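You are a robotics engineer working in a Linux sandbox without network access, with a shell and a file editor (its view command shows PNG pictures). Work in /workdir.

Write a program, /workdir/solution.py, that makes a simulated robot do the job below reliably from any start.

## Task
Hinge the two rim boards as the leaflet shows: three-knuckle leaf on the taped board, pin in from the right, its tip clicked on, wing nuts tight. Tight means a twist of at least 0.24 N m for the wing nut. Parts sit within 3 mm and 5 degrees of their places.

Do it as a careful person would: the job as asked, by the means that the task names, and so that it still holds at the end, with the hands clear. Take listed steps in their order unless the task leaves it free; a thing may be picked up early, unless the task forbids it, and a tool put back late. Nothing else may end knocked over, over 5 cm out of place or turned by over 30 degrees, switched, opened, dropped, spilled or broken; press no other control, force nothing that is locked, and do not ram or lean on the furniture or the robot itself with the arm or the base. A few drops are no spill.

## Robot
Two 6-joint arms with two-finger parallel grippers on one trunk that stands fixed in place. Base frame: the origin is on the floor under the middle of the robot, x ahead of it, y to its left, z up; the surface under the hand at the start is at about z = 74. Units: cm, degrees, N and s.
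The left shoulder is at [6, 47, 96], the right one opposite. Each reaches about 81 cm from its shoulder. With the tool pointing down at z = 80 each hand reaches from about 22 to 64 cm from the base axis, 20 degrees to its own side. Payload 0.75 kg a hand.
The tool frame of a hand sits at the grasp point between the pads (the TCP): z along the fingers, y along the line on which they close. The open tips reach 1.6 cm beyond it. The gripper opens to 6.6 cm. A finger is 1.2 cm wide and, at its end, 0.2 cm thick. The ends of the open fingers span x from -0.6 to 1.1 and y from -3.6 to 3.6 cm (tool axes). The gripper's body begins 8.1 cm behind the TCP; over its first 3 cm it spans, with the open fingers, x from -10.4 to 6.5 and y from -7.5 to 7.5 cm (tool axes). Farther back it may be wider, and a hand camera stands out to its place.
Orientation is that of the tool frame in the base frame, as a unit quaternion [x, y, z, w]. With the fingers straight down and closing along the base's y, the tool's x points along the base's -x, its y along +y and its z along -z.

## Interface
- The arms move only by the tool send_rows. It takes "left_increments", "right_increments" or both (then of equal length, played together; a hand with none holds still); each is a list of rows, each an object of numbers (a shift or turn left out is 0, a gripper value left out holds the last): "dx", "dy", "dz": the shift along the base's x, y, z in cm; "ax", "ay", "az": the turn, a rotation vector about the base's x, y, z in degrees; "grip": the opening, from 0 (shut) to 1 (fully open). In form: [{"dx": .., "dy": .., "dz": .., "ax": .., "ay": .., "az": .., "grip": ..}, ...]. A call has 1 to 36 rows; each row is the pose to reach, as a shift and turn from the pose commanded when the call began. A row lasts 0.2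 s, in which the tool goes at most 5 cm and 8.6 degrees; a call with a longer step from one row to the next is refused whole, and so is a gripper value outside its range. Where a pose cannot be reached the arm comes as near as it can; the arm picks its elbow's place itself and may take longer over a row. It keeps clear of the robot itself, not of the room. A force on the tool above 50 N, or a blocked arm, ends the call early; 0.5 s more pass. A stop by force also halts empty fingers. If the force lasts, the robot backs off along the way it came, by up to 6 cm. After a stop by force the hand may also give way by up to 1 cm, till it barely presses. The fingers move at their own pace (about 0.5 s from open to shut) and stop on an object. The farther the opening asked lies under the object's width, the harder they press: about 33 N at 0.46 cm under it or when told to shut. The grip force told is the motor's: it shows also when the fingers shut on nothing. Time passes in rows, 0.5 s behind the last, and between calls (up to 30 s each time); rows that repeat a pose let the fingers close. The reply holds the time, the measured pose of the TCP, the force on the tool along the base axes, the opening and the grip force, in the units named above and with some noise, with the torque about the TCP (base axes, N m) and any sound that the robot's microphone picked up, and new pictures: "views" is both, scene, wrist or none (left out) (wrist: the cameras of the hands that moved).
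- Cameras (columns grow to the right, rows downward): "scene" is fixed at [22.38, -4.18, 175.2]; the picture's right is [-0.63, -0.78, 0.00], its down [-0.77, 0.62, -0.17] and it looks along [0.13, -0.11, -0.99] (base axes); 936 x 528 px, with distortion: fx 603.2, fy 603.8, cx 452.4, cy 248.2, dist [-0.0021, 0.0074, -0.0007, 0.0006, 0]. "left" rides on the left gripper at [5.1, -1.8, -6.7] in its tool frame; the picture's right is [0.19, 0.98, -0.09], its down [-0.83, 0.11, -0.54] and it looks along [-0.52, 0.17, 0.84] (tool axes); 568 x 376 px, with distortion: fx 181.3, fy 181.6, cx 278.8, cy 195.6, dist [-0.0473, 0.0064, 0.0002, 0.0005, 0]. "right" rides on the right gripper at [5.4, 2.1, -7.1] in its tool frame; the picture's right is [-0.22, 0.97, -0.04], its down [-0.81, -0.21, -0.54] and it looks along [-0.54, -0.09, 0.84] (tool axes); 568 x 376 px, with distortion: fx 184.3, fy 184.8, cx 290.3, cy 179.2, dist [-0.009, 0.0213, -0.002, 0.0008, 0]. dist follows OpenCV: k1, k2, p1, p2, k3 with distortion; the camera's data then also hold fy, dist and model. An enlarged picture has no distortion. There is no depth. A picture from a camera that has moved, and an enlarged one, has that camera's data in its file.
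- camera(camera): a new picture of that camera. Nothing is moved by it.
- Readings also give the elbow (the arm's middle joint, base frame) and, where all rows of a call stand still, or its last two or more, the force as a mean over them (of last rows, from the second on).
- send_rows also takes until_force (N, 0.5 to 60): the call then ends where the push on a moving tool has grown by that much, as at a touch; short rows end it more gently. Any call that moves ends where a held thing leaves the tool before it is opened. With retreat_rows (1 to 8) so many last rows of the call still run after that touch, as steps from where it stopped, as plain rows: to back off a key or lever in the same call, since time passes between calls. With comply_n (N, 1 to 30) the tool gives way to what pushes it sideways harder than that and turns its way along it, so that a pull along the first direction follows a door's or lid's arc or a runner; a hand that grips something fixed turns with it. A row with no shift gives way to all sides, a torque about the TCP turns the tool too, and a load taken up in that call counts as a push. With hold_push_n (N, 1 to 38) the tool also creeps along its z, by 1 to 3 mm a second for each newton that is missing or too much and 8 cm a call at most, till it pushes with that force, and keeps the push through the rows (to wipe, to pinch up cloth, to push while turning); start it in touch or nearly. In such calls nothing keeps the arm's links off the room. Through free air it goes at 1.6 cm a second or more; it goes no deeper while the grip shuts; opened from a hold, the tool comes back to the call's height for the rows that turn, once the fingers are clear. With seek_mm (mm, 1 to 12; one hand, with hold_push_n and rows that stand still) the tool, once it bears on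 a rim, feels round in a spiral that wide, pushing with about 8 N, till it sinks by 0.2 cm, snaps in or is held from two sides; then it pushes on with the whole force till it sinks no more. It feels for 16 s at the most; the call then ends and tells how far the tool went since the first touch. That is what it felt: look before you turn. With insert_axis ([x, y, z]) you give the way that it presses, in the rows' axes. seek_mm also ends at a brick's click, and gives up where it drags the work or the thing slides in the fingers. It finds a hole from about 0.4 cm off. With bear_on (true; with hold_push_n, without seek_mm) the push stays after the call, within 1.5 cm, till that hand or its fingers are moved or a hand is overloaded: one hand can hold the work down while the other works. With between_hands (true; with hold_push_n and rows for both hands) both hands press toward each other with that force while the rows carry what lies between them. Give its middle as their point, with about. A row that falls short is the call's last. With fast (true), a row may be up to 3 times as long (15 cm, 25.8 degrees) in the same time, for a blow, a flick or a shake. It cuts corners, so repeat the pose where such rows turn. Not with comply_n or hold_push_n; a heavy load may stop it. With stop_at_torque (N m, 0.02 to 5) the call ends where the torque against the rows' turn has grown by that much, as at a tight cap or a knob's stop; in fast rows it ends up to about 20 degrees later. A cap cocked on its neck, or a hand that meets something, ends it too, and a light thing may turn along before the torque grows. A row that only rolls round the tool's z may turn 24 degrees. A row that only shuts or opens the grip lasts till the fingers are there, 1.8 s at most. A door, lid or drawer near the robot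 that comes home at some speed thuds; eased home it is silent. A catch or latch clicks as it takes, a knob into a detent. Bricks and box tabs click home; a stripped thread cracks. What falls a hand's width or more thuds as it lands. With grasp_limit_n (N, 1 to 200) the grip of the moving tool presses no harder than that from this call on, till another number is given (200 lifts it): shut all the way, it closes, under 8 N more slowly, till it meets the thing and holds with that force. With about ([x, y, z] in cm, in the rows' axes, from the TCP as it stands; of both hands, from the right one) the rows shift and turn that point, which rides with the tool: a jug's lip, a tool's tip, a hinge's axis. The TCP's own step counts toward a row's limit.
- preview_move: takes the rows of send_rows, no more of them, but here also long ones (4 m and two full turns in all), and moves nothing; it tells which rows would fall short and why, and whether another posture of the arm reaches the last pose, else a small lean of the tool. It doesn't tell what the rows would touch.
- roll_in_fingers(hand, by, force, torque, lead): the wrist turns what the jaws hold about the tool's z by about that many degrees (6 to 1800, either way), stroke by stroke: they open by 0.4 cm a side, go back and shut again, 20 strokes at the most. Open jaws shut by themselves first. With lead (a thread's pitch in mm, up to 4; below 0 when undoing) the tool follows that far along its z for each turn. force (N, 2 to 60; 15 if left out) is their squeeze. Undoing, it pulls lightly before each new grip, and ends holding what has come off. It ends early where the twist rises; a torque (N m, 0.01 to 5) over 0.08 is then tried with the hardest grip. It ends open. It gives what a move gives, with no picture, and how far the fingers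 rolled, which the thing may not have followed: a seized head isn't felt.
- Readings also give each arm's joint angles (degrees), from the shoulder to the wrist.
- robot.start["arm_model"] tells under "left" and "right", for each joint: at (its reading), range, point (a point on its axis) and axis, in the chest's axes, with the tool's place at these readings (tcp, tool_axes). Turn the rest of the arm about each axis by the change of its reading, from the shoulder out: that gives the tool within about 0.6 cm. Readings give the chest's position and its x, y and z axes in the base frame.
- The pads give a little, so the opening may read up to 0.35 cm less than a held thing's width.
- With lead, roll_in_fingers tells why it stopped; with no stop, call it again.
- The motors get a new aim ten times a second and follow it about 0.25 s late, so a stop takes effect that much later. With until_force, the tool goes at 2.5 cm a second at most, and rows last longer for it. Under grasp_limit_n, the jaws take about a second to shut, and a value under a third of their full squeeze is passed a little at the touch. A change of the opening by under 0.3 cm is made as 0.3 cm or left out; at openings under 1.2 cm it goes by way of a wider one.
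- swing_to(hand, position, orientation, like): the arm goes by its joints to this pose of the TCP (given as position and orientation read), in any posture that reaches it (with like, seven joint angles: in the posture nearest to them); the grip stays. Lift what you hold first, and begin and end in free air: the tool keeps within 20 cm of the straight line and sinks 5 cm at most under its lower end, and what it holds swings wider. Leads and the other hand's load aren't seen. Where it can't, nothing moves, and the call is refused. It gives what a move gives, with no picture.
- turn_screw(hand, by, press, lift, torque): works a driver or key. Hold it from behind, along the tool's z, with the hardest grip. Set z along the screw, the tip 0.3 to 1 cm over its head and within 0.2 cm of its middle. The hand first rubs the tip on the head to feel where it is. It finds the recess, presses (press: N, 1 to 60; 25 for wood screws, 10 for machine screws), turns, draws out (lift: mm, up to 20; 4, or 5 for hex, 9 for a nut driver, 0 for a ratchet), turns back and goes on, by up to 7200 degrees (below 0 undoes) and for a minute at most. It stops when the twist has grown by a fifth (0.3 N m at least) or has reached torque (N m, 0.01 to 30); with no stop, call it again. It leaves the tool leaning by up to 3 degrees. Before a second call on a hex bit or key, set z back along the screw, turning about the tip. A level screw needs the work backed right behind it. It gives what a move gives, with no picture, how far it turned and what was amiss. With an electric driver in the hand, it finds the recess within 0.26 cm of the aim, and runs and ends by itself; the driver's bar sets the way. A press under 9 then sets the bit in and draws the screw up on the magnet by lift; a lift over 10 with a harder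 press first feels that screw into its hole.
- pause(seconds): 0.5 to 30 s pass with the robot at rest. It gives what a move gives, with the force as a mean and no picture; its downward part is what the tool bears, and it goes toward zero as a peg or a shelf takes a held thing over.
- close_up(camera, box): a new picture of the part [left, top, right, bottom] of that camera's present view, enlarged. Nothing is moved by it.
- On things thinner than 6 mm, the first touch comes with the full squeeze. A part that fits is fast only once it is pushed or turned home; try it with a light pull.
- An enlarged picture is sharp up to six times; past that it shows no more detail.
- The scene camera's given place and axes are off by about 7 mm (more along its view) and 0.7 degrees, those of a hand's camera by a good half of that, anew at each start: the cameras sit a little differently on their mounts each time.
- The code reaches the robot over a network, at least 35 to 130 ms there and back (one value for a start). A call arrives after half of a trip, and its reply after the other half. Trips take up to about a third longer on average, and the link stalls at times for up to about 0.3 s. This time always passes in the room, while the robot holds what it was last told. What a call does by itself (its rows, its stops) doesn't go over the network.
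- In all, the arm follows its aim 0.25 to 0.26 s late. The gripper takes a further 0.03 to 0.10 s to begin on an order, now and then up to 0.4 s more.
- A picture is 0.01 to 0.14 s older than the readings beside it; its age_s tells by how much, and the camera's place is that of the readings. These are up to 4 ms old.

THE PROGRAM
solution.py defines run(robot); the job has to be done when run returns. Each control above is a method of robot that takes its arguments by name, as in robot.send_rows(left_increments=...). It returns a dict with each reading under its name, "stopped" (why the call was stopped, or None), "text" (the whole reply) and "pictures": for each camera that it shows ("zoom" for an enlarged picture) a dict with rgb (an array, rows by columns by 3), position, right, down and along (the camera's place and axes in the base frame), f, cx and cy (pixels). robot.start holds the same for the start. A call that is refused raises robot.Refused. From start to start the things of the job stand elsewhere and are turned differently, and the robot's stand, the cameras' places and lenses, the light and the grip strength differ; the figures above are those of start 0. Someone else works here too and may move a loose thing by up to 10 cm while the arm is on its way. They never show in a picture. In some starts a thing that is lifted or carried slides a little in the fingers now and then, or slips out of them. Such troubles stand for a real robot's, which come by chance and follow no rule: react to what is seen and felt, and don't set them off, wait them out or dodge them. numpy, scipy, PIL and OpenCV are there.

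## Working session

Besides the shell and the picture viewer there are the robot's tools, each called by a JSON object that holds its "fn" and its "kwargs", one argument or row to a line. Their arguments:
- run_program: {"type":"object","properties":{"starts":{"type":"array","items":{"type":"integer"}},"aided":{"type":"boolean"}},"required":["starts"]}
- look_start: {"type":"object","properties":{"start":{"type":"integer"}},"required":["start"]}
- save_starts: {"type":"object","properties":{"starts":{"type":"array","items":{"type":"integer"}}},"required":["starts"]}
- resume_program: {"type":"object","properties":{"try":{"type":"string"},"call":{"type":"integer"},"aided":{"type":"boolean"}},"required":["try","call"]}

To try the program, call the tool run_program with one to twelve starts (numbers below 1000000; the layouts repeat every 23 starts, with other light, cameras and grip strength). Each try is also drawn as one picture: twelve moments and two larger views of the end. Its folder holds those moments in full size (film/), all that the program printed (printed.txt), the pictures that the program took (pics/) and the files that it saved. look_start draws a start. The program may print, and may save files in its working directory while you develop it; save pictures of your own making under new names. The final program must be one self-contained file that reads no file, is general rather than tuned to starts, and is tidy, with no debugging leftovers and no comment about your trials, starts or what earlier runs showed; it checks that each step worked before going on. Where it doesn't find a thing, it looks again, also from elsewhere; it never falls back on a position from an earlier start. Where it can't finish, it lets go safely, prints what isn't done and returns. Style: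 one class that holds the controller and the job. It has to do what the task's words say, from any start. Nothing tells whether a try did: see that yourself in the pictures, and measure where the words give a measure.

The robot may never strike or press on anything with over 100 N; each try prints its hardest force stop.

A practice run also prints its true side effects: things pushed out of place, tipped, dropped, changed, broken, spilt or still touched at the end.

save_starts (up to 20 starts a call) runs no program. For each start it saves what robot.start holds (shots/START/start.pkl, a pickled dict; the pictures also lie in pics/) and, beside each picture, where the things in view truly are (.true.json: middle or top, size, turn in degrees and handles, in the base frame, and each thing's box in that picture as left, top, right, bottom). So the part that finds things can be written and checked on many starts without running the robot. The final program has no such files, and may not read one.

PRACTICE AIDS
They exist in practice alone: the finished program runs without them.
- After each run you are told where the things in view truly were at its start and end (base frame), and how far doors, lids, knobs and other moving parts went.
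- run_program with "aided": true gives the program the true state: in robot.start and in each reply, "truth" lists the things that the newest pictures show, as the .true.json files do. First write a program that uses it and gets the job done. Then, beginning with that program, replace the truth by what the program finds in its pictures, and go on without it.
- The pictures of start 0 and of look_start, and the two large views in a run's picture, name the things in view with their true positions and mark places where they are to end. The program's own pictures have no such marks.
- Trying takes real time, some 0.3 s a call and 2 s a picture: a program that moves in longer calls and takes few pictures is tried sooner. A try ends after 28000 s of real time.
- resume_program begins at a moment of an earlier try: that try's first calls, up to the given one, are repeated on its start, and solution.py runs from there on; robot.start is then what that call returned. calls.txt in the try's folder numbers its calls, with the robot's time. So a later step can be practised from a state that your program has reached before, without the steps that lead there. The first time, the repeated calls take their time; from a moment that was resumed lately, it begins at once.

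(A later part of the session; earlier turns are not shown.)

```bash
cd /workdir && cat src/40_base.py
```

```text
# ---------------------------------------------------------------- the job


class StageHinge:
    """The controller of the two arms and the job they do."""

    def __init__(self, robot):
        self.robot = robot
        self.state = robot.start
        self.lenses = robot.start["pictures"]
        self.scene_pose = make_view(self.lenses["scene"]).pose
        self.arms = [self.make_arm(hand) for hand in HANDS]
        self.left, self.right = self.arms
        self.board = self.table = self.table_colour = None
        self.loose, self.fitted, self.ghosts, self.heard = [], [], [], ""
        self.bare, self.rests = np.zeros((2, *GRID.shape[:2]), bool)
        self.heights = self.ceiling = np.full(GRID.shape[:2], 85.0, np.float32)
        self.random = np.random.default_rng(0)
        self.done = 0
        self.resize(1.0)

    def make_arm(self, hand):
        start = self.robot.start
        arm = SimpleNamespace(name=hand, aim=None, errors=np.zeros(9), load=None, parked=False)
        arm.side = 1 if hand == "left" else -1
        arm.shoulder = np.add(start["chest position"], start["arm_model"][hand]["point"][1])
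        arm.told_mount = inv(self.reading(arm)) @ make_view(self.lenses[hand]).pose
        arm.mount = arm.told_mount
        arm.drag = np.zeros((2, 6))
        arm.fingers_seen = arm.bearing = None
        return arm

    def resize(self, size):
        self.size = size
        self.shapes = {"board": board_shape(size), "leaf3": leaf_shape(size, 3),
                       "leaf2": leaf_shape(size, 2), "pin": pin_shape(size),
                       "tip": tip_shape(size), "nut": nut_shape(size),
                       "brackets": brackets_shape(size)}

    # ------------------------------------------------------------ where the hands are

    def reading(self, arm):
        pose = shift(*self.state[arm.name + "_position"])
        pose[:3, :3] = Rotation.from_quat(self.state[arm.name + "_orientation"]).as_matrix()
        return pose

    def joints(self, arm):
        return inverse(arm.shoulder, self.reading(arm))

    def width(self, arm):
        return self.state[arm.name + "_gripper_width"]

    @staticmethod
    def joint_errors(arm, q, errors):
        """True minus read joint angles: fixed offsets, and sag under the links' weight."""
        pose, slope = forward(arm.shoulder, q), np.zeros(6)
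        for joint, sag in zip((1, 3, 4), errors[6:]):
            lower = forward(arm.shoulder, q + np.eye(6)[joint])[2, 3] - pose[2, 3]
            slope[joint] = -sag * lower
        return errors[:6] + slope

    def true_pose(self, arm, q):
        return forward(arm.shoulder, q + self.joint_errors(arm, q, arm.errors))

    def tool(self, arm):
        return self.true_pose(arm, self.joints(arm))

    def solve(self, arm, pose):
        """The joint readings at which the tool truly has this pose."""
        q = inverse(arm.shoulder, pose)
        if np.isnan(q).any():
            raise RuntimeError(f"the {arm.name} hand does not reach that far")
        return q - self.joint_errors(arm, q - arm.errors[:6], arm.errors)

    # ------------------------------------------------------------ motion

    @staticmethod
    def lags(arm, q):
        """Joint readings minus commands at rest, after a rising and after a falling command."""
        lean, droop = np.radians([q[1], q[1] + q[2] - 90])
        lever = 6 * np.cos(lean) + 30 * np.sin(lean) + 18 * np.cos(droop) + 1
        return arm.drag + [[-0.1, 0.017 * lever - 0.4, 0.15, 0, 0, 0],
                           [0.1, 0.053 * lever + 0.6, 0.75, 0, 0, 0]]

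    def take_aim(self, arm):
        """Make the commanded pose known again, by commanding the arm to stay where it is."""
        if arm.aim is None:
            arm.aim = self.joints(arm) - self.lags(arm, self.joints(arm)).mean(axis=0)
            pose = forward(arm.shoulder, arm.aim)
            with suppress(self.robot.Refused):  # close to the other arm, the estimate has to do
                self.note(self.robot.swing_to(
                    hand=arm.name, position=pose[:3, 3].tolist(),
                    orientation=Rotation.from_matrix(pose[:3, :3]).as_quat().tolist()))

    def note(self, reply):
        self.state = reply
        self.heard += reply["text"].partition("heard:")[2]

    def play(self, moves, grip=None, **options):
        """Play (arm, joint commands) pairs together, a row for each command; False if cut short."""
        for first in range(0, len(moves[0][1]), 36):
            rows = {}
            for arm, path in moves:
                start = forward(arm.shoulder, arm.aim)
                changes = [gap(start, forward(arm.shoulder, q)) for q in path[first:first + 36]]
                extra = {} if grip is None else {"grip": float(np.clip(grip / OPEN, 0, 1))}
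                rows[arm.name + "_increments"] = [
                    dict(zip(("dx", "dy", "dz", "ax", "ay", "az"), change.tolist()), **extra)
                    for change in changes]
            self.note(self.robot.send_rows(**rows, **options))
            whole = not self.state["stopped"] and "out of reach" not in self.state["text"]
            for arm, path in moves:
                arm.aim, arm.parked = path[first:first + 36][-1], False
            if not whole:
                self.left.aim = self.right.aim = None
                return False
        return True

    def commands(self, arm, route, pace):
        """Commands that take the joints along a route, each joint led by its lag."""
        self.take_aim(arm)
        q, aim, path = self.joints(arm), arm.aim, []
        anchor, sense = q, np.zeros(6)
        for goal in route:
            going = np.abs(goal - anchor) > 0.1
            sense = np.where(going, np.sign(goal - anchor), sense)
            anchor = np.where(going, goal, anchor)
            rising, falling = self.lags(arm, goal)
            lag = (rising + falling + sense * (rising - falling)) / 2
            if np.abs(q - lag - aim).max() > 0.7:
                path += self.steps(arm, aim, q - lag, 1.0)
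                aim = q - lag
            path += self.steps(arm, aim, goal - lag, pace)
            q, aim = goal, goal - lag
        return path

    @staticmethod
    def steps(arm, start, end, pace):
        """Evenly spaced joint commands, each within pace times the longest row."""
        rates = [jacobian(arm.shoulder, start + t * (end - start)) @ (end - start)
                 for t in (0, 0.5, 1)]
        rows = max(max(norm(rate[:3]) / 4.5, norm(rate[3:]) / 7.8) for rate in rates)
        return list(np.linspace(start, end, int(rows / pace) + 2)[1:])

    def follow(self, arm, route, pace=1.0, **options):
        path = self.commands(arm, route, pace)
        return self.play([(arm, path + path[-1:] * 2)], **options)

    def glide(self, arm, goal, pace=0.4, **options):
        """Move the tool along a straight line."""
        start = self.tool(arm)
        change = gap(start, goal)
        count = int(max(norm(change[:3]) / 4.4, norm(change[3:]) / 7.6) / pace) + 1
        route = [self.solve(arm, nudged(start, change * (i + 1) / count)) for i in range(count)]
        return self.follow(arm, route, pace, **options)

    @staticmethod
    def shifted(arm, by):
        """The command moved without a turn: the arm follows small turns less finely."""
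        return inverse(arm.shoulder, shift(*by) @ forward(arm.shoulder, arm.aim))

    def taken_up(self, arm, step):
        """The command moved on by a step of the joints, and by their slack in that direction."""
        q = self.joints(arm)
        slack = q - arm.aim - np.where(step > 0, *self.lags(arm, q))
        return arm.aim + step + slack * (slack * step > 0) * np.minimum(1, np.abs(step) / 0.15)

    def recentred(self, arm, point, aside):
        """The command at which waist and elbow shift a point of the tool sideways."""
        slopes = jacobian(arm.shoulder, self.joints(arm) + arm.errors[:6], point)[:3, :3]
        step = np.linalg.solve(slopes, aside).clip(-0.7, 0.7) * [0.6, 0, 0.6]
        return self.taken_up(arm, np.r_[step, 0, 0, 0])

    def sink(self, arm, target, point, within, depth):
        """Ease a point of the tool down to a target and on by depth, unless it touches first.

        The point is kept within so much of the plumb line. Gives its last height.
        """
        self.take_aim(arm)
        least, pressed, corrections = np.inf, 0.0, 0
        while True:
            miss = target - apply(self.tool(arm), point)
            height, aside = -miss[2], miss * [1, 1, 0]
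            pressed = max(0.0, pressed - 2 * max(0.0, least - height))
            least, spare = min(least, height), max(0.0, height - 0.35)
            log('  creep sink', height, aside[:2], pressed, (self.joints(arm) - arm.aim)[:3])  # DEV
            leeway = within + 0.025 * (height < 0.15) + 0.2 * spare
            if height + depth < 0.06:
                return height
            hemmed_in = np.abs(self.joints(arm) - arm.aim)[[0, 2]].max() > 1.8
            if height > 0 and norm(aside) > leeway and corrections < 16 and not hemmed_in:
                aim = self.recentred(arm, point, aside)
                corrections += 1 if height > 0.15 else 3
            elif pressed < (0.55 if height < 0.17 else 1.2):
                ahead = min(height + depth, 0.12 + 0.3 * spare, 0.3)
                aim, pressed = self.shifted(arm, -ahead * UP), pressed + ahead
            else:
                return height
            if not self.play([(arm, [aim])]):
                return (apply(self.tool(arm), point) - target)[2]

    def creep(self, arm, target, point, way, guided=0.0, stride=0.15, give=0.55, free=0.0):
        """Ease a point of the tool along a line to a target; gives how far it falls short.

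        The aim is corrected sideways after every step, except over the last, guided stretch.
        The joints' slack is taken up over the first, free stretch only, since in touch their
        lags carry the push. The way ends early where it is blocked.
        """
        self.take_aim(arm)
        onward = self.shifted(arm, 0.1 * way) - arm.aim
        least, pressed, waited = (target - apply(self.tool(arm), point)) @ way, 0.0, 0
        touch = least - free
        while True:
            miss = target - apply(self.tool(arm), point)
            short = miss @ way
            aside = (miss - short * way) * (short > guided)
            pressed = max(0.0, pressed - 2 * max(0.0, least - short))
            least = min(least, short)
            log('  creep', short, miss - short * way, pressed, (self.joints(arm) - arm.aim)[1])  # DEV
            if short < 0.04 or pressed > give:
                return short
            waited = waited + 1 if norm(aside) > 0.06 and waited < 3 else 0
            ahead = 0.03 if waited else min(stride, short + 0.02)
            pressed += ahead
            aim = self.shifted(arm, ahead * way + 0.6 * aside.clip(-0.25, 0.25))
            if least > touch:
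                back = (aim - arm.aim) * SHOULDER * ((aim - arm.aim) * onward < 0)
                aim = self.taken_up(arm, 0.85 * (aim - arm.aim - back)) + back
            if not self.play([(arm, [aim])]):
                return (target - apply(self.tool(arm), point)) @ way

    def grip(self, arm, width, **options):
        self.take_aim(arm)
        self.play([(arm, [arm.aim] * 3)], grip=width, **options)
        return self.width(arm)

    def travel(self, arm, goal, **options):
        """Go by the joints to a pose, lifting the hand and its load over what is in the way."""
        start, end = self.joints(arm), self.solve(arm, goal)
        route = np.array([start] + self.steps(arm, start, end, 0.6 if arm.load else 0.85))
        points = np.vstack(hand_points(self.width(arm)))
        if arm.load:
            points = np.vstack([points, apply(arm.load.hold, corners_of(self.shapes[arm.load.kind]))])
        spots = apply(np.array([self.true_pose(arm, q) for q in route]), points)
        lever = np.radians(norm((spots - arm.shoulder)[..., :2], axis=-1))
        need = ((lookup(self.ceiling, spots) - spots[..., 2]) / lever).max(axis=1).clip(0, 20)
        lift = np.minimum(np.maximum.accumulate(need), np.maximum.accumulate(need[::-1])[::-1])
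        route = np.vstack([route - np.outer(lift, SHOULDER), end])
        if not self.follow(arm, route, **options):
            return False
        last, q = end - route[-3:-1][int(lift[-1] > 0)], self.joints(arm)
        surprise = q - arm.aim - self.lags(arm, q)
        arm.drag += 0.2 * np.clip(surprise, -0.6, 0.6) * [last > 0.5, last < -0.5]
        if max(-surprise[0, :3].min(), surprise[1, :3].max()) > 0.9:
            log('NOTE aim off', arm.name, q - arm.aim)  # DEV
            arm.aim = None
        return True

    def other(self, arm):
        return self.right if arm is self.left else self.left

    def shaded(self, arm, q, points, eye=None):
        """Which points an arm in this posture hides from an eye, or else from the scene camera."""
        eye = self.scene_pose[:3, 3] if eye is None else eye
        centres, radii = arm_balls(arm.shoulder, q)
        along = (points - eye) @ (centres - eye).T / norm(points - eye, axis=-1, keepdims=True)
        return ((along > 0) & (norm(centres - eye, axis=1) ** 2 - along ** 2 < radii ** 2)).any(-1)

    def park(self, arm):
        """Fold an arm away, to where it hides the least of the table."""
        if not arm.parked:
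            self.withdraw(arm)
            table = box(range(28, 68, 3), range(-36, 36, 3), [75])
            poses = [shift(*arm.shoulder) @ turn(z=-arm.side * bearing) @ pointing((21, 0, z), 0, 0)
                     for z in (2, -5) for bearing in (0, 20, 40, 55)]
            self.travel(arm, min(poses, key=lambda pose: self.shaded(
                arm, inverse(arm.shoulder, pose), table).sum()))
            arm.parked = True

    # ------------------------------------------------------------ pictures

    def photo(self, arm, target, radius):
        """An enlarged picture round a point, by an arm's camera or (None) the scene camera."""
        name = arm.name if arm else "scene"
        lens = self.lenses[name]
        x, y, z = apply(inv(self.tool(arm) @ arm.mount if arm else self.scene_pose), target)
        size, z = np.array(lens["rgb"].shape[1::-1]), max(z, 1.0)
        bend = 1 + lens.get("dist", [0])[0] * min(1.5, (x * x + y * y) / (z * z))
        half = size * np.clip(radius * lens["f"] / z / size[1], 1 / 12, 0.45)
        middle = np.array([lens["cx"], lens["cy"]]) + lens["f"] * bend * np.array([x, y]) / z
        middle = np.clip(middle, half, size - half - 1)
        reply = self.robot.close_up(camera=name, box=np.r_[middle - half, middle + half].tolist())
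        view = make_view(reply["pictures"]["zoom"])
        view.pose = self.tool(arm) @ arm.mount if arm else self.scene_pose
        for other in self.arms:
            view.blockers.append((finger_shape(self.width(other)),
                                  inv(view.pose) @ self.tool(other), 0.08))
        return view

    @staticmethod
    def refit(views, shape, pose, spread, reaches=(16, 10, 6, 4, 3, 3), count=300):
        """A shape's pose fitted to pictures: the pose, its covariance and its support."""
        items = [(view, shape, lambda x, back=inv(view.pose): back @ nudged(pose, x), count)
                 for view in views]
        change, covariance, support = fit_edges(items, spread, reaches)
        return nudged(pose, change), covariance, support.mean()

    # ------------------------------------------------------------ calibration

    def spot_board(self, arm):
        """Look for the blue tape, and for the outline of the boards round it."""
        top = 77.5
        view = self.photo(arm, (50, 0, top), 45)
        red, green, blue = np.moveaxis(cv2.GaussianBlur(view.rgb, (0, 0), 1), 2, 0)
        mask = np.uint8((blue > 1.1 * red + 4) & (green > 0.95 * red))
        _, _, stats, centres = cv2.connectedComponentsWithStats(mask)
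        for index in 1 + np.argsort(-stats[1:, cv2.CC_STAT_AREA])[:3]:
            ray = view.pose[:3, :3] @ np.r_[(centres[index] - view.centre) / view.f, 1]
            tape = view.pose[:3, 3] + ray * (top - view.pose[2, 3]) / ray[2]
            if stats[index, cv2.CC_STAT_AREA] < 25 or norm(tape[:2]) > 90:
                continue
            near = self.photo(arm, tape - (8, 0, 0), 16)
            poses = [shift(*tape) @ shift(-8) @ turn(z=yaw) for yaw in range(-60, 61, 3)]
            _, pose, size = max(((*hit, size) for size in np.arange(0.9, 1.15, 0.03)
                                 for hit in search(near, board_shape(size), poses, 9, 0.3)),
                                key=lambda hit: hit[0], default=(0, poses[0], 1))
            change, _, support = fit_edges(
                [(near, board_shape(size), lambda x: inv(near.pose) @ nudged(pose, x)
                  @ np.diag([1 + x[6]] * 3 + [1]), 500)], [1, 1, 0.2, 2, 2, 3, 0.02])
            if support[0] > 0.55:
                pose = nudged(pose, change)
                self.board = shift(*pose[:3, 3]) @ turn(z=heading(pose[:, 0]))
                self.resize(size * (1 + change[6]))
                return True
        return False

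    def find_board(self):
        for arm in self.arms:
            self.park(arm)
        if self.spot_board(None):
            return
        for arm in self.arms:
            self.travel(arm, pointing((38, arm.side * 12, 108), 0, 10))
            if self.spot_board(arm):
                return
            self.park(arm)
        raise RuntimeError("the boards were not found")

    def sight_board(self, arm, rough):
        """The boards' pose as this arm's camera sees it now, with covariance and support."""
        shape = self.shapes["board"]
        view = self.photo(arm, self.board[:3, 3], 14)
        guesses = [self.board]
        if rough:
            poses = [self.board @ turn(z=yaw) for yaw in (0, -3, 3, -6, 6, -9, 9)]
            guesses += [pose for lift in (0, -1.5, 1.5) for _, pose
                        in search(view, shape, shift(z=lift) @ poses, 5, 0.35, keep=2)]
        fits = [self.refit([view], shape, guess, [1, 1, 1, 3, 3, 3], reaches, 600)
                for guess in guesses
                for reaches in ((40, 25, 16, 10, 6, 4, 3, 3), (14, 10, 6, 4, 3, 3))]
        return view, *max(fits, key=lambda fit: fit[2])

    def calibrate(self):
        """Find the joints' errors, the cameras' places and the kit's size from board views."""
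        sights, guess = [], (self.board, self.size)
        for arm in self.arms:
            self.park(self.other(arm))
            views = []
            for back, side, height, swing, tilt, roll in (
                    (14, 0, 17, 0, 8, 0), (10, 0, 12, 0, 15, 0), (4, 0, 12, 20, 32, 30),
                    (2, 0, 12, 0, 30, 100), (0, 0, 9, 0, 35, 160), (0, 0, 9, 25, 38, 180),
                    (20, 12, 12, -35, 5, 0), (20, -12, 12, 35, 5, 0), (4, 0, 12, -20, 32, -30),
                    (2, 0, 12, 0, 30, -100), (0, 0, 9, -25, 38, 180), (2, 0, 18, 0, 35, -160)):
                bearing = heading(self.board[:3, 3] - arm.shoulder)
                spot = self.board[:3, 3] + apply(turn(z=bearing), (-back, side, height))
                pose = pointing(spot, bearing + swing, tilt, roll)
                while norm(apply(pose, (0, 0, -HAND)) - arm.shoulder) > 58:
                    pose = shift(*apply(turn(z=bearing), (-1, 0, 0))) @ pose
                if joint_room(self.solve(arm, pose)) < 0:
                    continue
                self.travel(arm, pose)
                view, seen, covariance, support = self.sight_board(arm, len(views) < 4)
                if support > 0.6:
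                    views.append(view)
                    covariance = 4 * covariance + np.diag([0.03] * 3 + [0.12] * 3) ** 2
                    sights.append((arm, self.joints(arm), inv(view.pose) @ seen, self.size,
                                   inv(np.linalg.cholesky(covariance))))
                    self.adjust(sights, *guess)
            if len(views) < 5:
                raise RuntimeError(f"the {arm.name} camera does not see the boards")
            self.measure_fingers(arm)
            for _ in range(2):
                misfits = self.adjust(sights, *guess)
                sights = [sight for sight, misfit in zip(sights, misfits) if misfit < 6]
        self.sights = sights

    def measure_fingers(self, arm):
        """Find the fingertips in the hand camera's frame."""
        shots = []
        for width in (1.5, 4, OPEN):
            shape = finger_shape(self.grip(arm, width))
            view = self.photo(arm, apply(self.tool(arm), (0.5, 0, 0.5)), 1.2 + width / 3)
            view.blockers = []
            shots.append((view, shape))
        best = 0.5
        for mount in (shift(z=z) @ arm.mount for z in (0, -0.3, 0.3)):
            change, _, support = fit_edges(
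                [(*shot, lambda x: inv(nudged(mount, x)), 400) for shot in shots],
                [0.2] * 3 + [0.3] * 3, (45, 30, 20, 13, 8, 5, 3, 3))
            if support.mean() > best:
                best = support.mean()
                arm.fingers_seen = apply(inv(nudged(mount, change)), FINGER_END)

    def adjust(self, sights, board, size):
        """Fit the arms' errors and the boards' pose and size; gives each sight's misfit."""
        spread = np.r_[[0.7, 0.7, 0.7, 3, 3, 3, 0.3, 1, 1] * 2, [0.4] * 12, 2, 2, 1, 3, 0.02]

        def misfit(x):
            values = x * spread
            self.board = nudged(board, np.r_[values[30:33], 0, 0, values[33]])
            self.size = size + values[34]
            rows = [x]
            for index, arm in enumerate(self.arms):
                arm.errors = values[9 * index:][:9]
                arm.mount = nudged(arm.told_mount, values[18 + 6 * index:])
                if arm.fingers_seen is not None:
                    rows.append((apply(arm.mount, arm.fingers_seen) - FINGER_END) / 0.015)
            for arm, q, seen, assumed, weight in sights:
                seen = shift(*seen[:3, 3] * (self.size / assumed - 1)) @ seen
                row = weight @ gap(self.board, self.true_pose(arm, q) @ arm.mount @ seen)
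                rows.append(row / (1 + row @ row / 25) ** 0.25)
            return rows

        best = least_squares(lambda x: np.concatenate(misfit(x)), 0 * spread, method="lm", ftol=1e-4)
        rows = misfit(best.x)
        self.resize(self.size)
        return norm(rows[-len(sights):], axis=1)
```

View /workdir/dev/a.jpg

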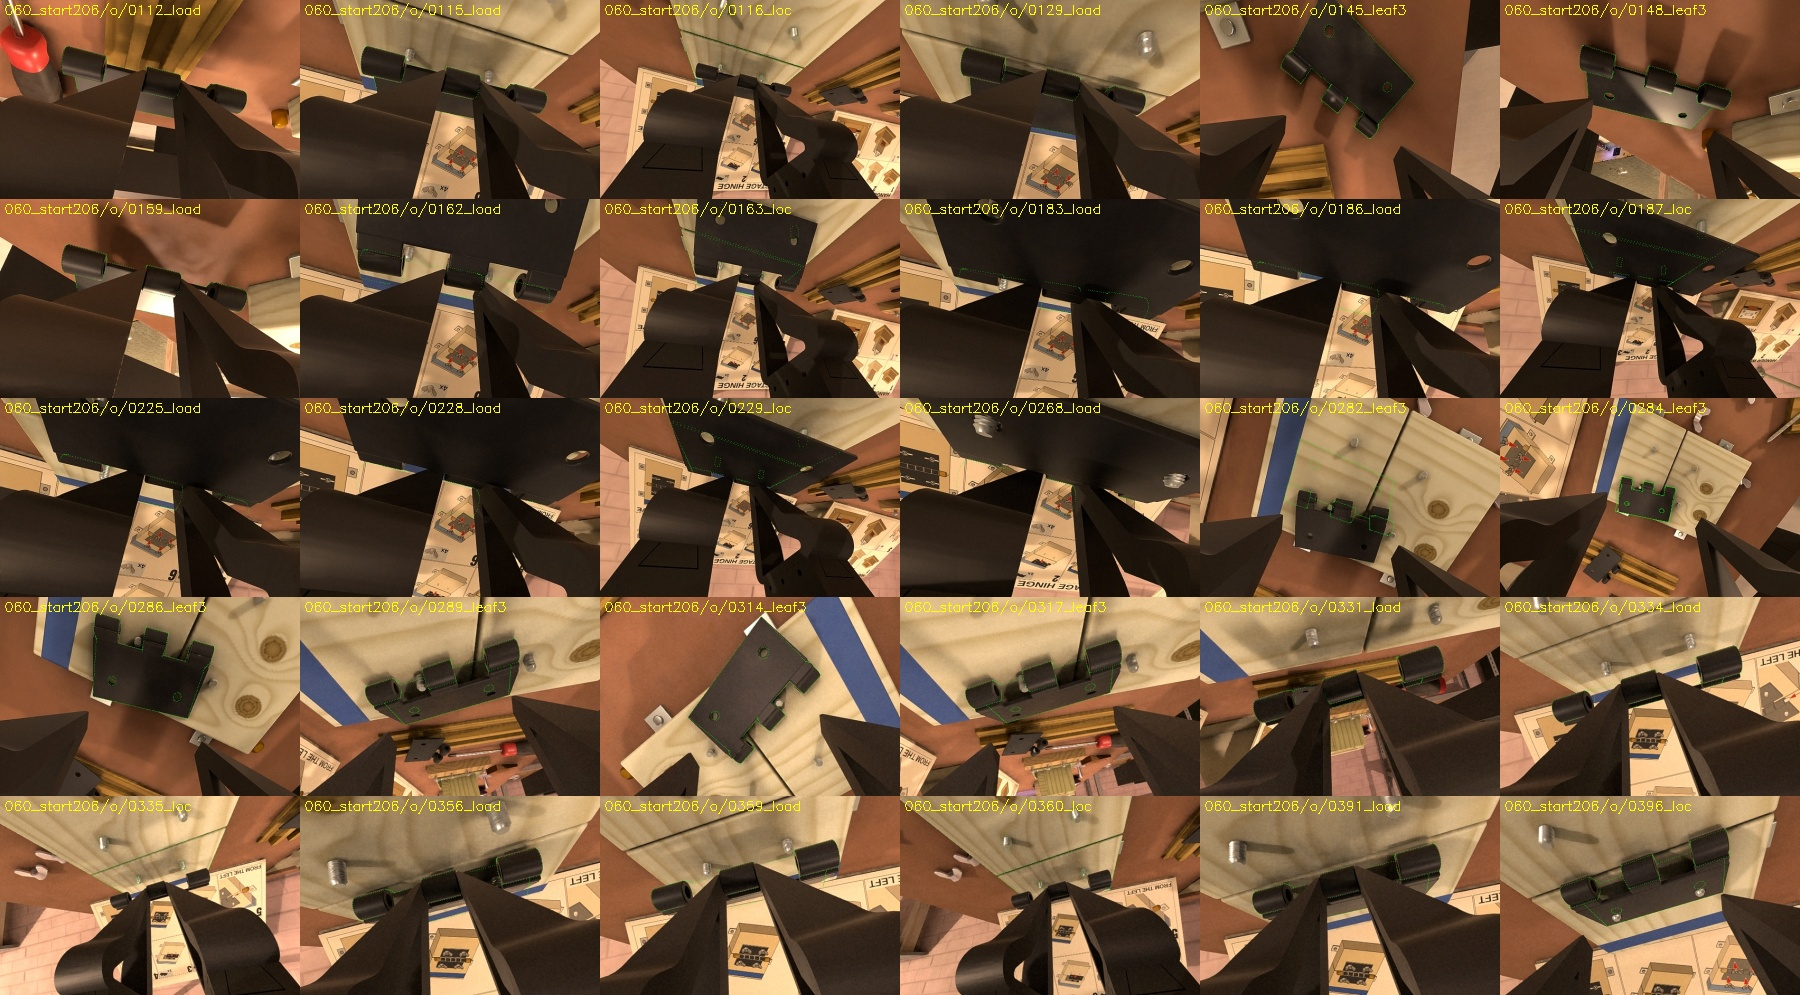

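```bash
cd /workdir && cat src/20_shapes.py src/60_plan.py; awk '$1>=157 && $1<=163' runs/060_start206/lags.txt | cut -c1-200
```

```text
# ---------------------------------------------------------------- shapes
# Dimensions are those of a kit of size 1; the size of the kit at hand is measured.
# Board frame: origin on the top at the middle of the seam, x towards the tape, z up.

BOARD = np.array([10.9, 6.95, 3.7])
STUD_X, STUD_Y, STUD_HEIGHT = 3.38, 2.87, 0.95
PLATE = 0.27
AXIS_HEIGHT = 0.87
HINGE_END = 4.35
PIN_LENGTH = 10.0
CAP_LENGTH, CAP_RADIUS = 1.78, 0.735
NUT_SPAN, PITCH = 3.2, 0.1
OPEN = 6.6
TRUNK_FRONT, TRUNK_TOP = 19.5, 83.5  # the low part of the robot that lies between its arms
FORK_WIDE, FORK_SNUG, FORK_PLAY = 1.9, 1.3, 32  # openings round a nut's hub, and the free turn
FINGER_END = np.array([0.34, 0.0, 1.57])
NAMES = {"leaf3": "three-knuckle leaf", "leaf2": "two-knuckle leaf", "pin": "pin",
         "tip": "pin tip", "nut": "wing nut"}
# Each kind of part, how many there are, and the least score at which one counts as seen.
KIT = {"leaf3": (1, 0.4), "leaf2": (1, 0.4), "pin": (1, 0.55), "nut": (4, 0.45), "tip": (1, 0.55)}
ALIKE = {"leaf3": "leaf2", "leaf2": "leaf3", "tip": "pin"}  # what else may be taken for a part
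MOST_LAG = 6.9  # degrees by which a joint may trail its command without counting as blocked
REGRIP = 4.0  # what a put-down costs in a plan
# Twists in N m, well above the 0.24 asked for, since the readings include friction. A nut counts
# as tight once it has withstood the first, or three times the second where the fingers slip off.
TIGHT, FIRM = 0.6, 0.45


def solid(points):
    """A convex body: its corners and its face planes."""
    hull = ConvexHull(points)
    return hull.points[hull.vertices], np.unique(hull.equations.round(6), axis=0)


def box(xs, ys, zs):
    return np.array([(x, y, z) for x in xs for y in ys for z in zs], float)


def ring(radius, z, centre=(0.0, 0.0)):
    a = np.linspace(0, 2 * np.pi, 33)
    return np.c_[centre[0] + radius * np.cos(a), centre[1] + radius * np.sin(a), np.full(33, z)]


def lathe(profile, centre=(0.0, 0.0)):
    """Corners of the body that (radius, z) pairs make when spun about z."""
    return np.vstack([ring(radius, z, centre) for radius, z in profile])


def make_shape(size, bodies, marks=(), point=np.inf):
    """Convex bodies, whose silhouettes show, and lines that show on their faces.

    The outline beyond the height point is short but telling, and gets more weight.
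    """
    return SimpleNamespace(solids=[solid(size * body) for body in bodies], point=size * point,
                           marks=[size * np.array(mark, float) for mark in marks])


def board_shape(size):
    length, width, height = BOARD
    studs = [lathe([(0.29, 0), (0.29, STUD_HEIGHT - 0.07), (0.22, STUD_HEIGHT)], (x, y))
             for x in (-STUD_X, STUD_X) for y in (-STUD_Y, STUD_Y)]
    block = np.vstack([box((-length, length), (-width, width), (-height, -0.1)),
                       box((0.1 - length, length - 0.1), (0.1 - width, width - 0.1), [0])])
    lines = [[(x, 0.2 - width, 0), (x, width - 0.2, 0)] for x in (-0.11, 0.11, 8.075, 10.23)]
    return make_shape(size, [block] + studs, lines)


def brackets_shape(size):
    """The lugs that hold the boards to the table."""
    return make_shape(size, [box(xs, (side * BOARD[1], side * 9.1), (-BOARD[2], 0.6 - BOARD[2]))
                             for xs in ((4.2, 6.55), (-8.2, -5.85)) for side in (1, -1)])


def leaf_shape(size, knuckles):
    """Origin under the middle of the hinge axis, the plate towards x."""
    barrel = apply(shift(z=AXIS_HEIGHT) @ turn(x=90), lathe([(0.6, -0.81), (0.6, 0.81)]))
    bodies = [box((0.72, 4.95), (-4.37, 4.37), (0, PLATE))]
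    for y in (np.arange(knuckles) - (knuckles - 1) / 2) * 3.53:
        web = box((0.4, 0.8), (-0.81, 0.81), (0.05, 0.45))
        bodies.append(np.vstack([barrel, web]) + (0, y, 0))
    return make_shape(size, bodies, [ring(0.35, PLATE, (STUD_X, y)) for y in (-STUD_Y, STUD_Y)])


def cap_body():
    return lathe([(CAP_RADIUS, 0), (CAP_RADIUS, -1.47), (0.48, -CAP_LENGTH)])


def pin_shape(size):
    """Origin under the head, z towards the point."""
    shaft = lathe([(0.285, 0), (0.285, PIN_LENGTH - 0.52), (0.215, PIN_LENGTH - 0.15),
                   (0.11, PIN_LENGTH)])
    return make_shape(size, [cap_body(), shaft], point=PIN_LENGTH - 0.6)


def tip_shape(size):
    """Origin in the mouth of the bore, z out of it."""
    return make_shape(size, [cap_body()])


def nut_shape(size):
    """Origin in the middle of the seat, z up the bore, the wings along y."""
    edge = [(0.5, 0.12), (0.79, 0.12), (1.57, 0.9), (1.59, 1.49), (1.54, 1.67), (1.375, 1.77),
            (1.12, 1.775), (0.95, 1.68), (0.5, 0.96)]
    wing = np.array([(x, y, z) for x in (-0.14, 0.14) for y, z in edge])
    hub = lathe([(0.635, 0), (0.54, 0.92)])
    return make_shape(size, [hub, wing, wing * (1, -1, 1)], [ring(0.33, 0), ring(0.33, 0.92)])


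def finger_shape(width):
    """Both fingers at an opening, in the tool's frame."""
    root = [(1.72, 0.66, -5), (-2.56, 0.66, -5), (2.12, 3.08, -5), (-2.0, 3.08, -5)]
    finger = np.vstack([box((-0.17, 0.84), (0, 0.18), [FINGER_END[2]]), root]) + (0, width / 2, 0)
    return make_shape(1, [finger, finger * (1, -1, 1)])


def make_part(kind, pose, score=1.0):
    """A thing that has been seen; unseen counts how often a hand about to take it missed it."""
    return SimpleNamespace(kind=kind, pose=pose, score=score, rolled=False, unseen=0)


def stances(kind, size):
    """The ways a part rests on a level surface, with its middle over the origin."""
    if kind == "nut":
        poses = [shift(-0.8, 0, 0.635) @ turn(y=90), np.eye(4)]
    elif kind == "tip":
        poses = [shift(CAP_LENGTH / 2, 0, CAP_RADIUS) @ turn(y=90), turn(y=180)]
    elif kind == "pin":
        poses = [shift(-4, 0, CAP_RADIUS) @ turn(y=92)]
    else:
        poses = [shift(-2.2)]
    return [shift(*pose[:3, 3] * (size - 1)) @ pose for pose in poses]


def spins(kind):
    """Turns of a part that leave it looking the same."""
    return np.array([turn(z=z) for z in range(0, 360, 12 if kind in ("pin", "tip") else 360)])


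def spun_like(kind, pose, other):
    """Of the poses in which a part looks the same, the one nearest to another pose."""
    m = pose[:3, :3].T @ other[:3, :3]
    period = {"pin": 0.1, "tip": 0.1, "nut": 180}.get(kind, 360)
    return pose @ turn(z=period * round(heading((m[0, 0] + m[1, 1], m[1, 0] - m[0, 1])) / period))


def corners_of(shape):
    return np.vstack([corners for corners, _ in shape.solids])


def grips_for(kind, size):
    """Ways to hold a part: the tool's poses in the part's frame, the widths, and costs."""
    rows = []

    def add(centre, frame, width, leans, bites, cost=0.0):
        for lean, flip, (aside, depth) in product(leans, (0, 180), bites):
            pose = (shift(*size * np.array(centre)) @ frame @ turn(y=180 + lean) @ turn(z=flip)
                    @ shift(*(aside, 0, depth) - FINGER_END))
            rows.append((pose, width * size, cost + 0.5 * abs(aside) + 0.5 * (bites[0][1] - depth)))

    if kind == "nut":
        add((0, 0, 1.2), turn(), NUT_SPAN, range(-130, 131, 10),
            [(0, 0.7), (0, 0.4), (0.3, 0.3), (-0.3, 0.3)])
    elif kind in ("pin", "tip"):
        add((0, 0, -0.95), turn(), 2 * CAP_RADIUS, range(50, 181 if kind == "tip" else 136, 5),
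            [(0, 0.45), (0, 0.3)])
        if kind == "tip":
            add((0, 0, -0.95), turn(), 2 * CAP_RADIUS, np.r_[50:71:5, 110:161:5], [(0, 0.1)], 1.5)
    else:
        leans = np.arange(-45, 46, 7.5)
        if kind == "leaf3":
            add((0, 0, AXIS_HEIGHT), turn(), 1.62, leans, [(0, 0.1)])
        else:
            add((0, 0, AXIS_HEIGHT), turn(), 5.15, leans, [(0, -0.17)])
        for y, cant in product([0] if kind == "leaf3" else [-1.765, 1.765], (0, -15, -30, -42)):
            add((0, y, AXIS_HEIGHT), turn(y=cant) @ turn(z=90), 1.2, range(-30, 31, 15),
                [(0, 0.5)], 12.0)
        inner = -0.6 if kind == "leaf3" else 0.72
        for side, cant in product((1, -1), (0, -8, 8)):
            add(((inner + 4.95) / 2, side * 3.6, 0.1 - 0.03 * abs(cant)), turn(y=cant) @ turn(z=90),
                4.95 - inner, side * np.arange(20, 56, 5), [(0, 0.35)], 16 + abs(cant) / 4)
    poses, widths, costs = map(np.array, zip(*rows))
    return SimpleNamespace(poses=poses, widths=widths, costs=costs)


def push_poses():
    """Tool poses in which a side of the shut fingers bears on the origin along z, and costs."""
    faces = ((0, 11, (0.92, 0)), (180, 20, (-0.32, 0)), (-90, 24, (0.3, 0.36)), (90, 24, (0.3, -0.36)))
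    rows = [(spin @ turn(y=270 + slope + lean) @ turn(z=roll + skew) @ shift(-x, -y, -1.17),
             (lean / 10) ** 2 + (skew / 12) ** 2)
            for spin, (roll, slope, (x, y)), lean, skew
            in product(spins("tip"), faces, (-6, 0, 6, 12), (-12, 0, 12))]
    return map(np.array, zip(*rows))


def hand_points(width):
    """Outermost points of the fingers, for one or many openings, and of the hand's body."""
    end, root = box((-0.17, 0.84), [0.2], [1.57]), box((-2.6, 2.1), [3.1], [-5])
    finger = np.vstack([end * (1, 0, 1), *np.linspace(end, root, 9)])
    finger = finger + np.multiply.outer(width, [[0, 0.5, 0]])
    body = np.vstack([box((-10.4, -6), (-2.5, 2.5), [-8.8]), box((-3, 3), (-7.5, 7.5), [-8.1]),
                      box([6.5], (-3, 3), [-6]), box((-4, 4), (-4, 4), [-18])])
    return np.concatenate([finger, finger * (1, -1, 1)], axis=-2), body

    # ------------------------------------------------------------ planning

    def pose_costs(self, arm, poses, widths, away, stretch=0.0):
        """How awkward tool poses are, if the hand comes from away; infinite if impossible."""
        costs = np.full(poses.shape[:-2], np.inf)
        live = poses[..., 2, 2] < -0.3
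        poses, widths = poses[live], np.broadcast_to(widths, live.shape)[live]
        q, q_away = (inverse(arm.shoulder, shift(*offset) @ poses) - arm.errors[:6]
                     for offset in ((0, 0, 0), away))
        room = np.minimum(joint_room(q), joint_room(q_away)) + stretch
        reached = (room > 0) & (np.abs(q - q_away).max(axis=1) < 70)
        live[live] = reached
        poses = poses[reached]
        fingers, body = (apply(poses, points) for points in hand_points(widths[reached]))
        touch = (fingers[..., 2] - lookup(self.heights, fingers)).min(axis=1)
        clear = (body[..., 2] - lookup(self.ceiling, body)).min(axis=1)
        costs[live] = np.where((touch > -0.06) & (clear > 0), 8 / (room[reached] + 3)
                               + 0.5 / (np.abs(clear) + 0.5) + 2 * (1 + poses[:, 2, 2]), np.inf)
        return costs

    def grip_costs(self, kind, places, away, margin, stretch=0.0):
        """For each place of a part, arm and grip: the least cost, and which spin has it."""
        grips = grips_for(kind, self.size)
        poses = places[:, None, None] @ spins(kind)[:, None] @ grips.poses
        widths = np.minimum(grips.widths + margin, OPEN)
        costs = np.stack([self.pose_costs(arm, poses, widths, away, stretch) for arm in self.arms], axis=1)
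        return costs.min(axis=2) + grips.costs / 2, costs.argmin(axis=2)

    def stops(self, part):
        """Free places where a part can be put down to be taken anew."""
        x, y, _ = np.moveaxis(apply(inv(self.board), GRID), 2, 0)
        free = (self.heights < self.table + 0.1) & (x > -21) & (x < 8) & (y > -23) & (y < 26)
        room = cv2.distanceTransform(np.uint8(free & ~self.rests), cv2.DIST_L2, 5) * CELL
        ease = np.minimum(room, 6) - 10 * cv2.blur(np.float32(~self.bare), (31, 31)) - 99 * (room < 2.6)
        spots = []
        for wish in ((34, 0), (36, -14), (36, 14), (30, -24), (44, -20), (40, 0), (42, 20)):
            merit = ease - 0.25 * norm(GRID[..., :2] - wish, axis=2)
            for spot in spots:
                merit -= 99 * (norm(GRID[..., :2] - spot[:2], axis=2) < 4)
            if merit.max() > -50:
                spots.append(GRID.reshape(-1, 3)[merit.argmax()] + UP * self.table)
        if part.kind.startswith("leaf"):
            spots.append(apply(part.pose, (2.2 * self.size, 0, 0)))
        places = np.array([shift(*spot) @ turn(z=yaw) @ stance for spot in spots
                           for stance in stances(part.kind, self.size)[:1 + (part.kind == "nut")]
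                           for yaw in range(0, 360, 15)]).reshape(-1, 4, 4)
        if part.kind == "nut":
            places = np.vstack([places, [self.board @ shift(-8 * self.size, y) @ turn(z=yaw)
                                         for y in (-3, 3) for yaw in range(0, 360, 15)]])
        corners = corners_of(self.shapes[part.kind])
        hull = box(*np.linspace(corners.min(axis=0), corners.max(axis=0), 7).T)
        points = apply(places, hull)
        under = lookup(grown(self.heights, 0.6), points).max(axis=1)
        return places[under < np.maximum(points[..., 2].min(axis=1), self.table) + 0.5]

    def plan(self, part, seats, away, penalty, doubt, leeway):
        """The first move of the cheapest way to a seat, directly or by putting the part down.

        doubt is how much chance may add to a grip's cost, so that one that failed gives way;
        leeway narrows the margins that are kept to other things and to the joints' limits.
        """
        kind, grips = part.kind, grips_for(part.kind, self.size)
        self.chart(part, leeway)
        (here,), (spin,) = self.grip_costs(kind, part.pose[None], 3 * UP, 0.7, 1.4 * leeway)
        here += self.random.uniform(0, doubt, here.shape)
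        if kind == "nut" and part.rolled:
            here += 25 * (1 + (part.pose @ grips.poses)[:, 2, 2])
        final = self.grip_costs(kind, shift(z=0.1 * leeway) @ seats, away, 0.4)[0].min(axis=0)
        final += [[penalty(arm, grip) for grip in grips.poses] for arm in self.arms]
        total, drops = (here + final)[None], [None]
        if total.min() > REGRIP:
            stops = self.stops(part)
            retake = self.grip_costs(kind, stops, 3 * UP, 1.4)[0]
            rocks = np.array([0, -10, 10, -20, 20, -28, 28] if kind in ("nut", "tip") else [0, 0])
            falls = np.array([0, 0.8]) if kind.startswith("leaf") else 0 * rocks
            drops = np.array([stops @ turn(y=rock) for rock in rocks])
            lowest = apply(drops, corners_of(self.shapes[kind]))[..., 2].min(axis=-1)
            drops[..., 2, 3] += lowest[0] - lowest + falls[:, None]
            leave = np.array([self.grip_costs(kind, places, 3 * UP, 1.4)[0] + REGRIP + extra
                              for places, extra in zip(drops, (rocks / 20) ** 2 + 3 * falls)])
            rest = final
            for _ in range(3):
                onward = leave + (retake + rest).min(axis=(1, 2))[:, None, None]
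                rest = np.minimum(final, onward.min(axis=(0, 1), initial=np.inf))
            total = np.concatenate([total, here + onward.reshape(-1, *here.shape)])
            drops = [None, *drops.reshape(-1, 4, 4)]
        stop, hand, grip = np.unravel_index(total.argmin(), total.shape)
        move = SimpleNamespace(cost=total.min(), arm=self.arms[hand], width=grips.widths[grip],
                               grip=spins(kind)[spin[hand, grip]] @ grips.poses[grip], stop=None)
        if stop:
            places = drops[stop] @ spins(kind)
            opening = min(move.width + 1.4, OPEN)
            move.stop = places[self.pose_costs(move.arm, places @ move.grip, opening, 3 * UP).argmin()]
        return move
157 1 -43.062331984944755 38.18958667957361 98.94522230464571 -36.065190419857394 51.70470865453498 121.82925229629183 -42.95617605892111 38.4193703651035 99.46875243833517 -35.82662665741165 51.82261
158 1 -42.98865885357005 31.842325222484842 99.79771690494881 -33.82224270960713 54.99057317552009 118.2202520966416 -42.94758407114544 34.71326948546258 99.71563887623296 -34.131962327697735 54.80276
161 1 -60.92544438936101 57.80618185511029 42.59314534397206 31.996753833096452 67.77016689620709 -72.25411645314841 -60.88833340398505 58.20789629802182 43.70031136638168 31.68968499125824 67.6899342
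```

```bash
cd /workdir && grep -h " load " runs/05[4-9]_*/out.txt runs/060_*/out.txt | awk '{k=$3; s=int($5*20)/20; h[k" "s]++} END{for(x in h) print x, h[x]}' | sort -k1,1 -k2,2n | awk '{if($1!=p) printf "\n%s:", $1; p=$1; printf " %s=%s", $2,$3}'; echo; grep -h " locate leaf" runs/05[4-9]_*/out.txt runs/060_*/out.txt | awk '{print $3, $NF}' | sort | awk '{if($1!=p) printf "\n%s:", $1; p=$1; printf " %s", $2}'; echo;  grep -h " sight leaf" runs/05[4-9]_*/out.txt runs/060_*/out.txt | awk '{k=$3; s=int($4*20)/20; h[k" "s]++} END{for(x in h) print x, h[x]}' | sort -k1,1 -k2,2n | awk '{if($1!=p) printf "\n%s:", $1; p=$1; printf " %s=%s", $2,$3}'; echo; grep " load " runs/05[4-9]_*/out.txt runs/060_*/out.txt | awk '$5<0.7 && $3 ~ /leaf/' | tr -s ' ' | cut -c6-120
```

```text
leaf2: 0.75=3 0.8=2 0.85=35 0.9=36 0.95=20
leaf3: 0.4=2 0.55=2 0.7=1 0.75=3 0.8=3 0.85=4 0.9=19 0.95=71
nut: 0.7=1 0.75=3 0.8=18 0.85=50 0.9=121 0.95=52
pin: 0.65=1 0.7=1 0.75=4 0.8=8 0.85=17 0.9=17 0.95=23
tip: 0.75=1 0.8=10 0.85=18 0.9=22 0.95=53

leaf2: 0.803 0.84 0.862 0.871 0.872 0.873 0.874 0.877 0.877 0.879 0.889 0.898 0.898 0.899 0.899 0.901 0.903 0.906 0.926 0.927 0.929 0.936 0.948 0.951
leaf3: 0.0 0.149 0.176 0.198 0.224 0.267 0.399 0.399 0.548 0.552 0.569 0.576 0.577 0.584 0.588 0.59 0.605 0.611 0.612 0.626 0.628 0.629 0.63 0.634 0.638 0.655 0.66 0.674 0.68 0.682 0.684 0.694 0.698 0.722 0.725 0.728 0.74 0.747 0.765 0.767 0.772 0.779 0.793 0.798 0.807 0.809 0.834 0.84 0.841 0.844 0.848 0.85 0.852 0.852 0.854 0.857 0.858 0.859 0.865 0.866 0.87 0.872 0.873 0.874 0.879 0.879 0.886 0.888 0.888 0.891 0.894 0.897 0.9 0.901 0.901 0.902 0.903 0.903 0.903 0.904 0.904 0.906 0.907 0.907 0.909 0.91 0.91 0.91 0.911 0.912 0.912 0.913 0.914 0.916 0.918 0.918 0.918 0.919 0.919 0.919 0.919 0.919 0.92 0.92 0.921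 0.922 0.922 0.923 0.923 0.924 0.924 0.924 0.925 0.925 0.926 0.926 0.927 0.927 0.927 0.927 0.928 0.929 0.929 0.929 0.929 0.93 0.93 0.931 0.932 0.934 0.934 0.935 0.935 0.936 0.937 0.939 0.942 0.942 0.943 0.943 0.945 0.946 0.948 0.952 0.953 0.959 0.96 0.963

leaf2: 0.8=2 0.85=16 0.9=38 0.95=24
leaf3: 0.35=1 0.6=2 0.65=1 0.7=1 0.75=1 0.8=2 0.85=10 0.9=43 0.95=21
060_start206/out.txt:#162 load leaf3 1.67 0.575 [ 0.24 -0.03 -0.42 2.13 15.68 -1.28]
060_start206/out.txt:#183 load leaf3 1.67 0.415 [-0.16 0.03 -0.19 1.49 -2.59 -2.23]
060_start206/out.txt:#186 load leaf3 1.67 0.401 [-0.19 -0.01 -0.33 -1.72 -1.46 3.92]
060_start206/out.txt:#225 load leaf3 1.67 0.594 [ 0.02 0.05 -0.24 -1.06 0.48 1.27]
```

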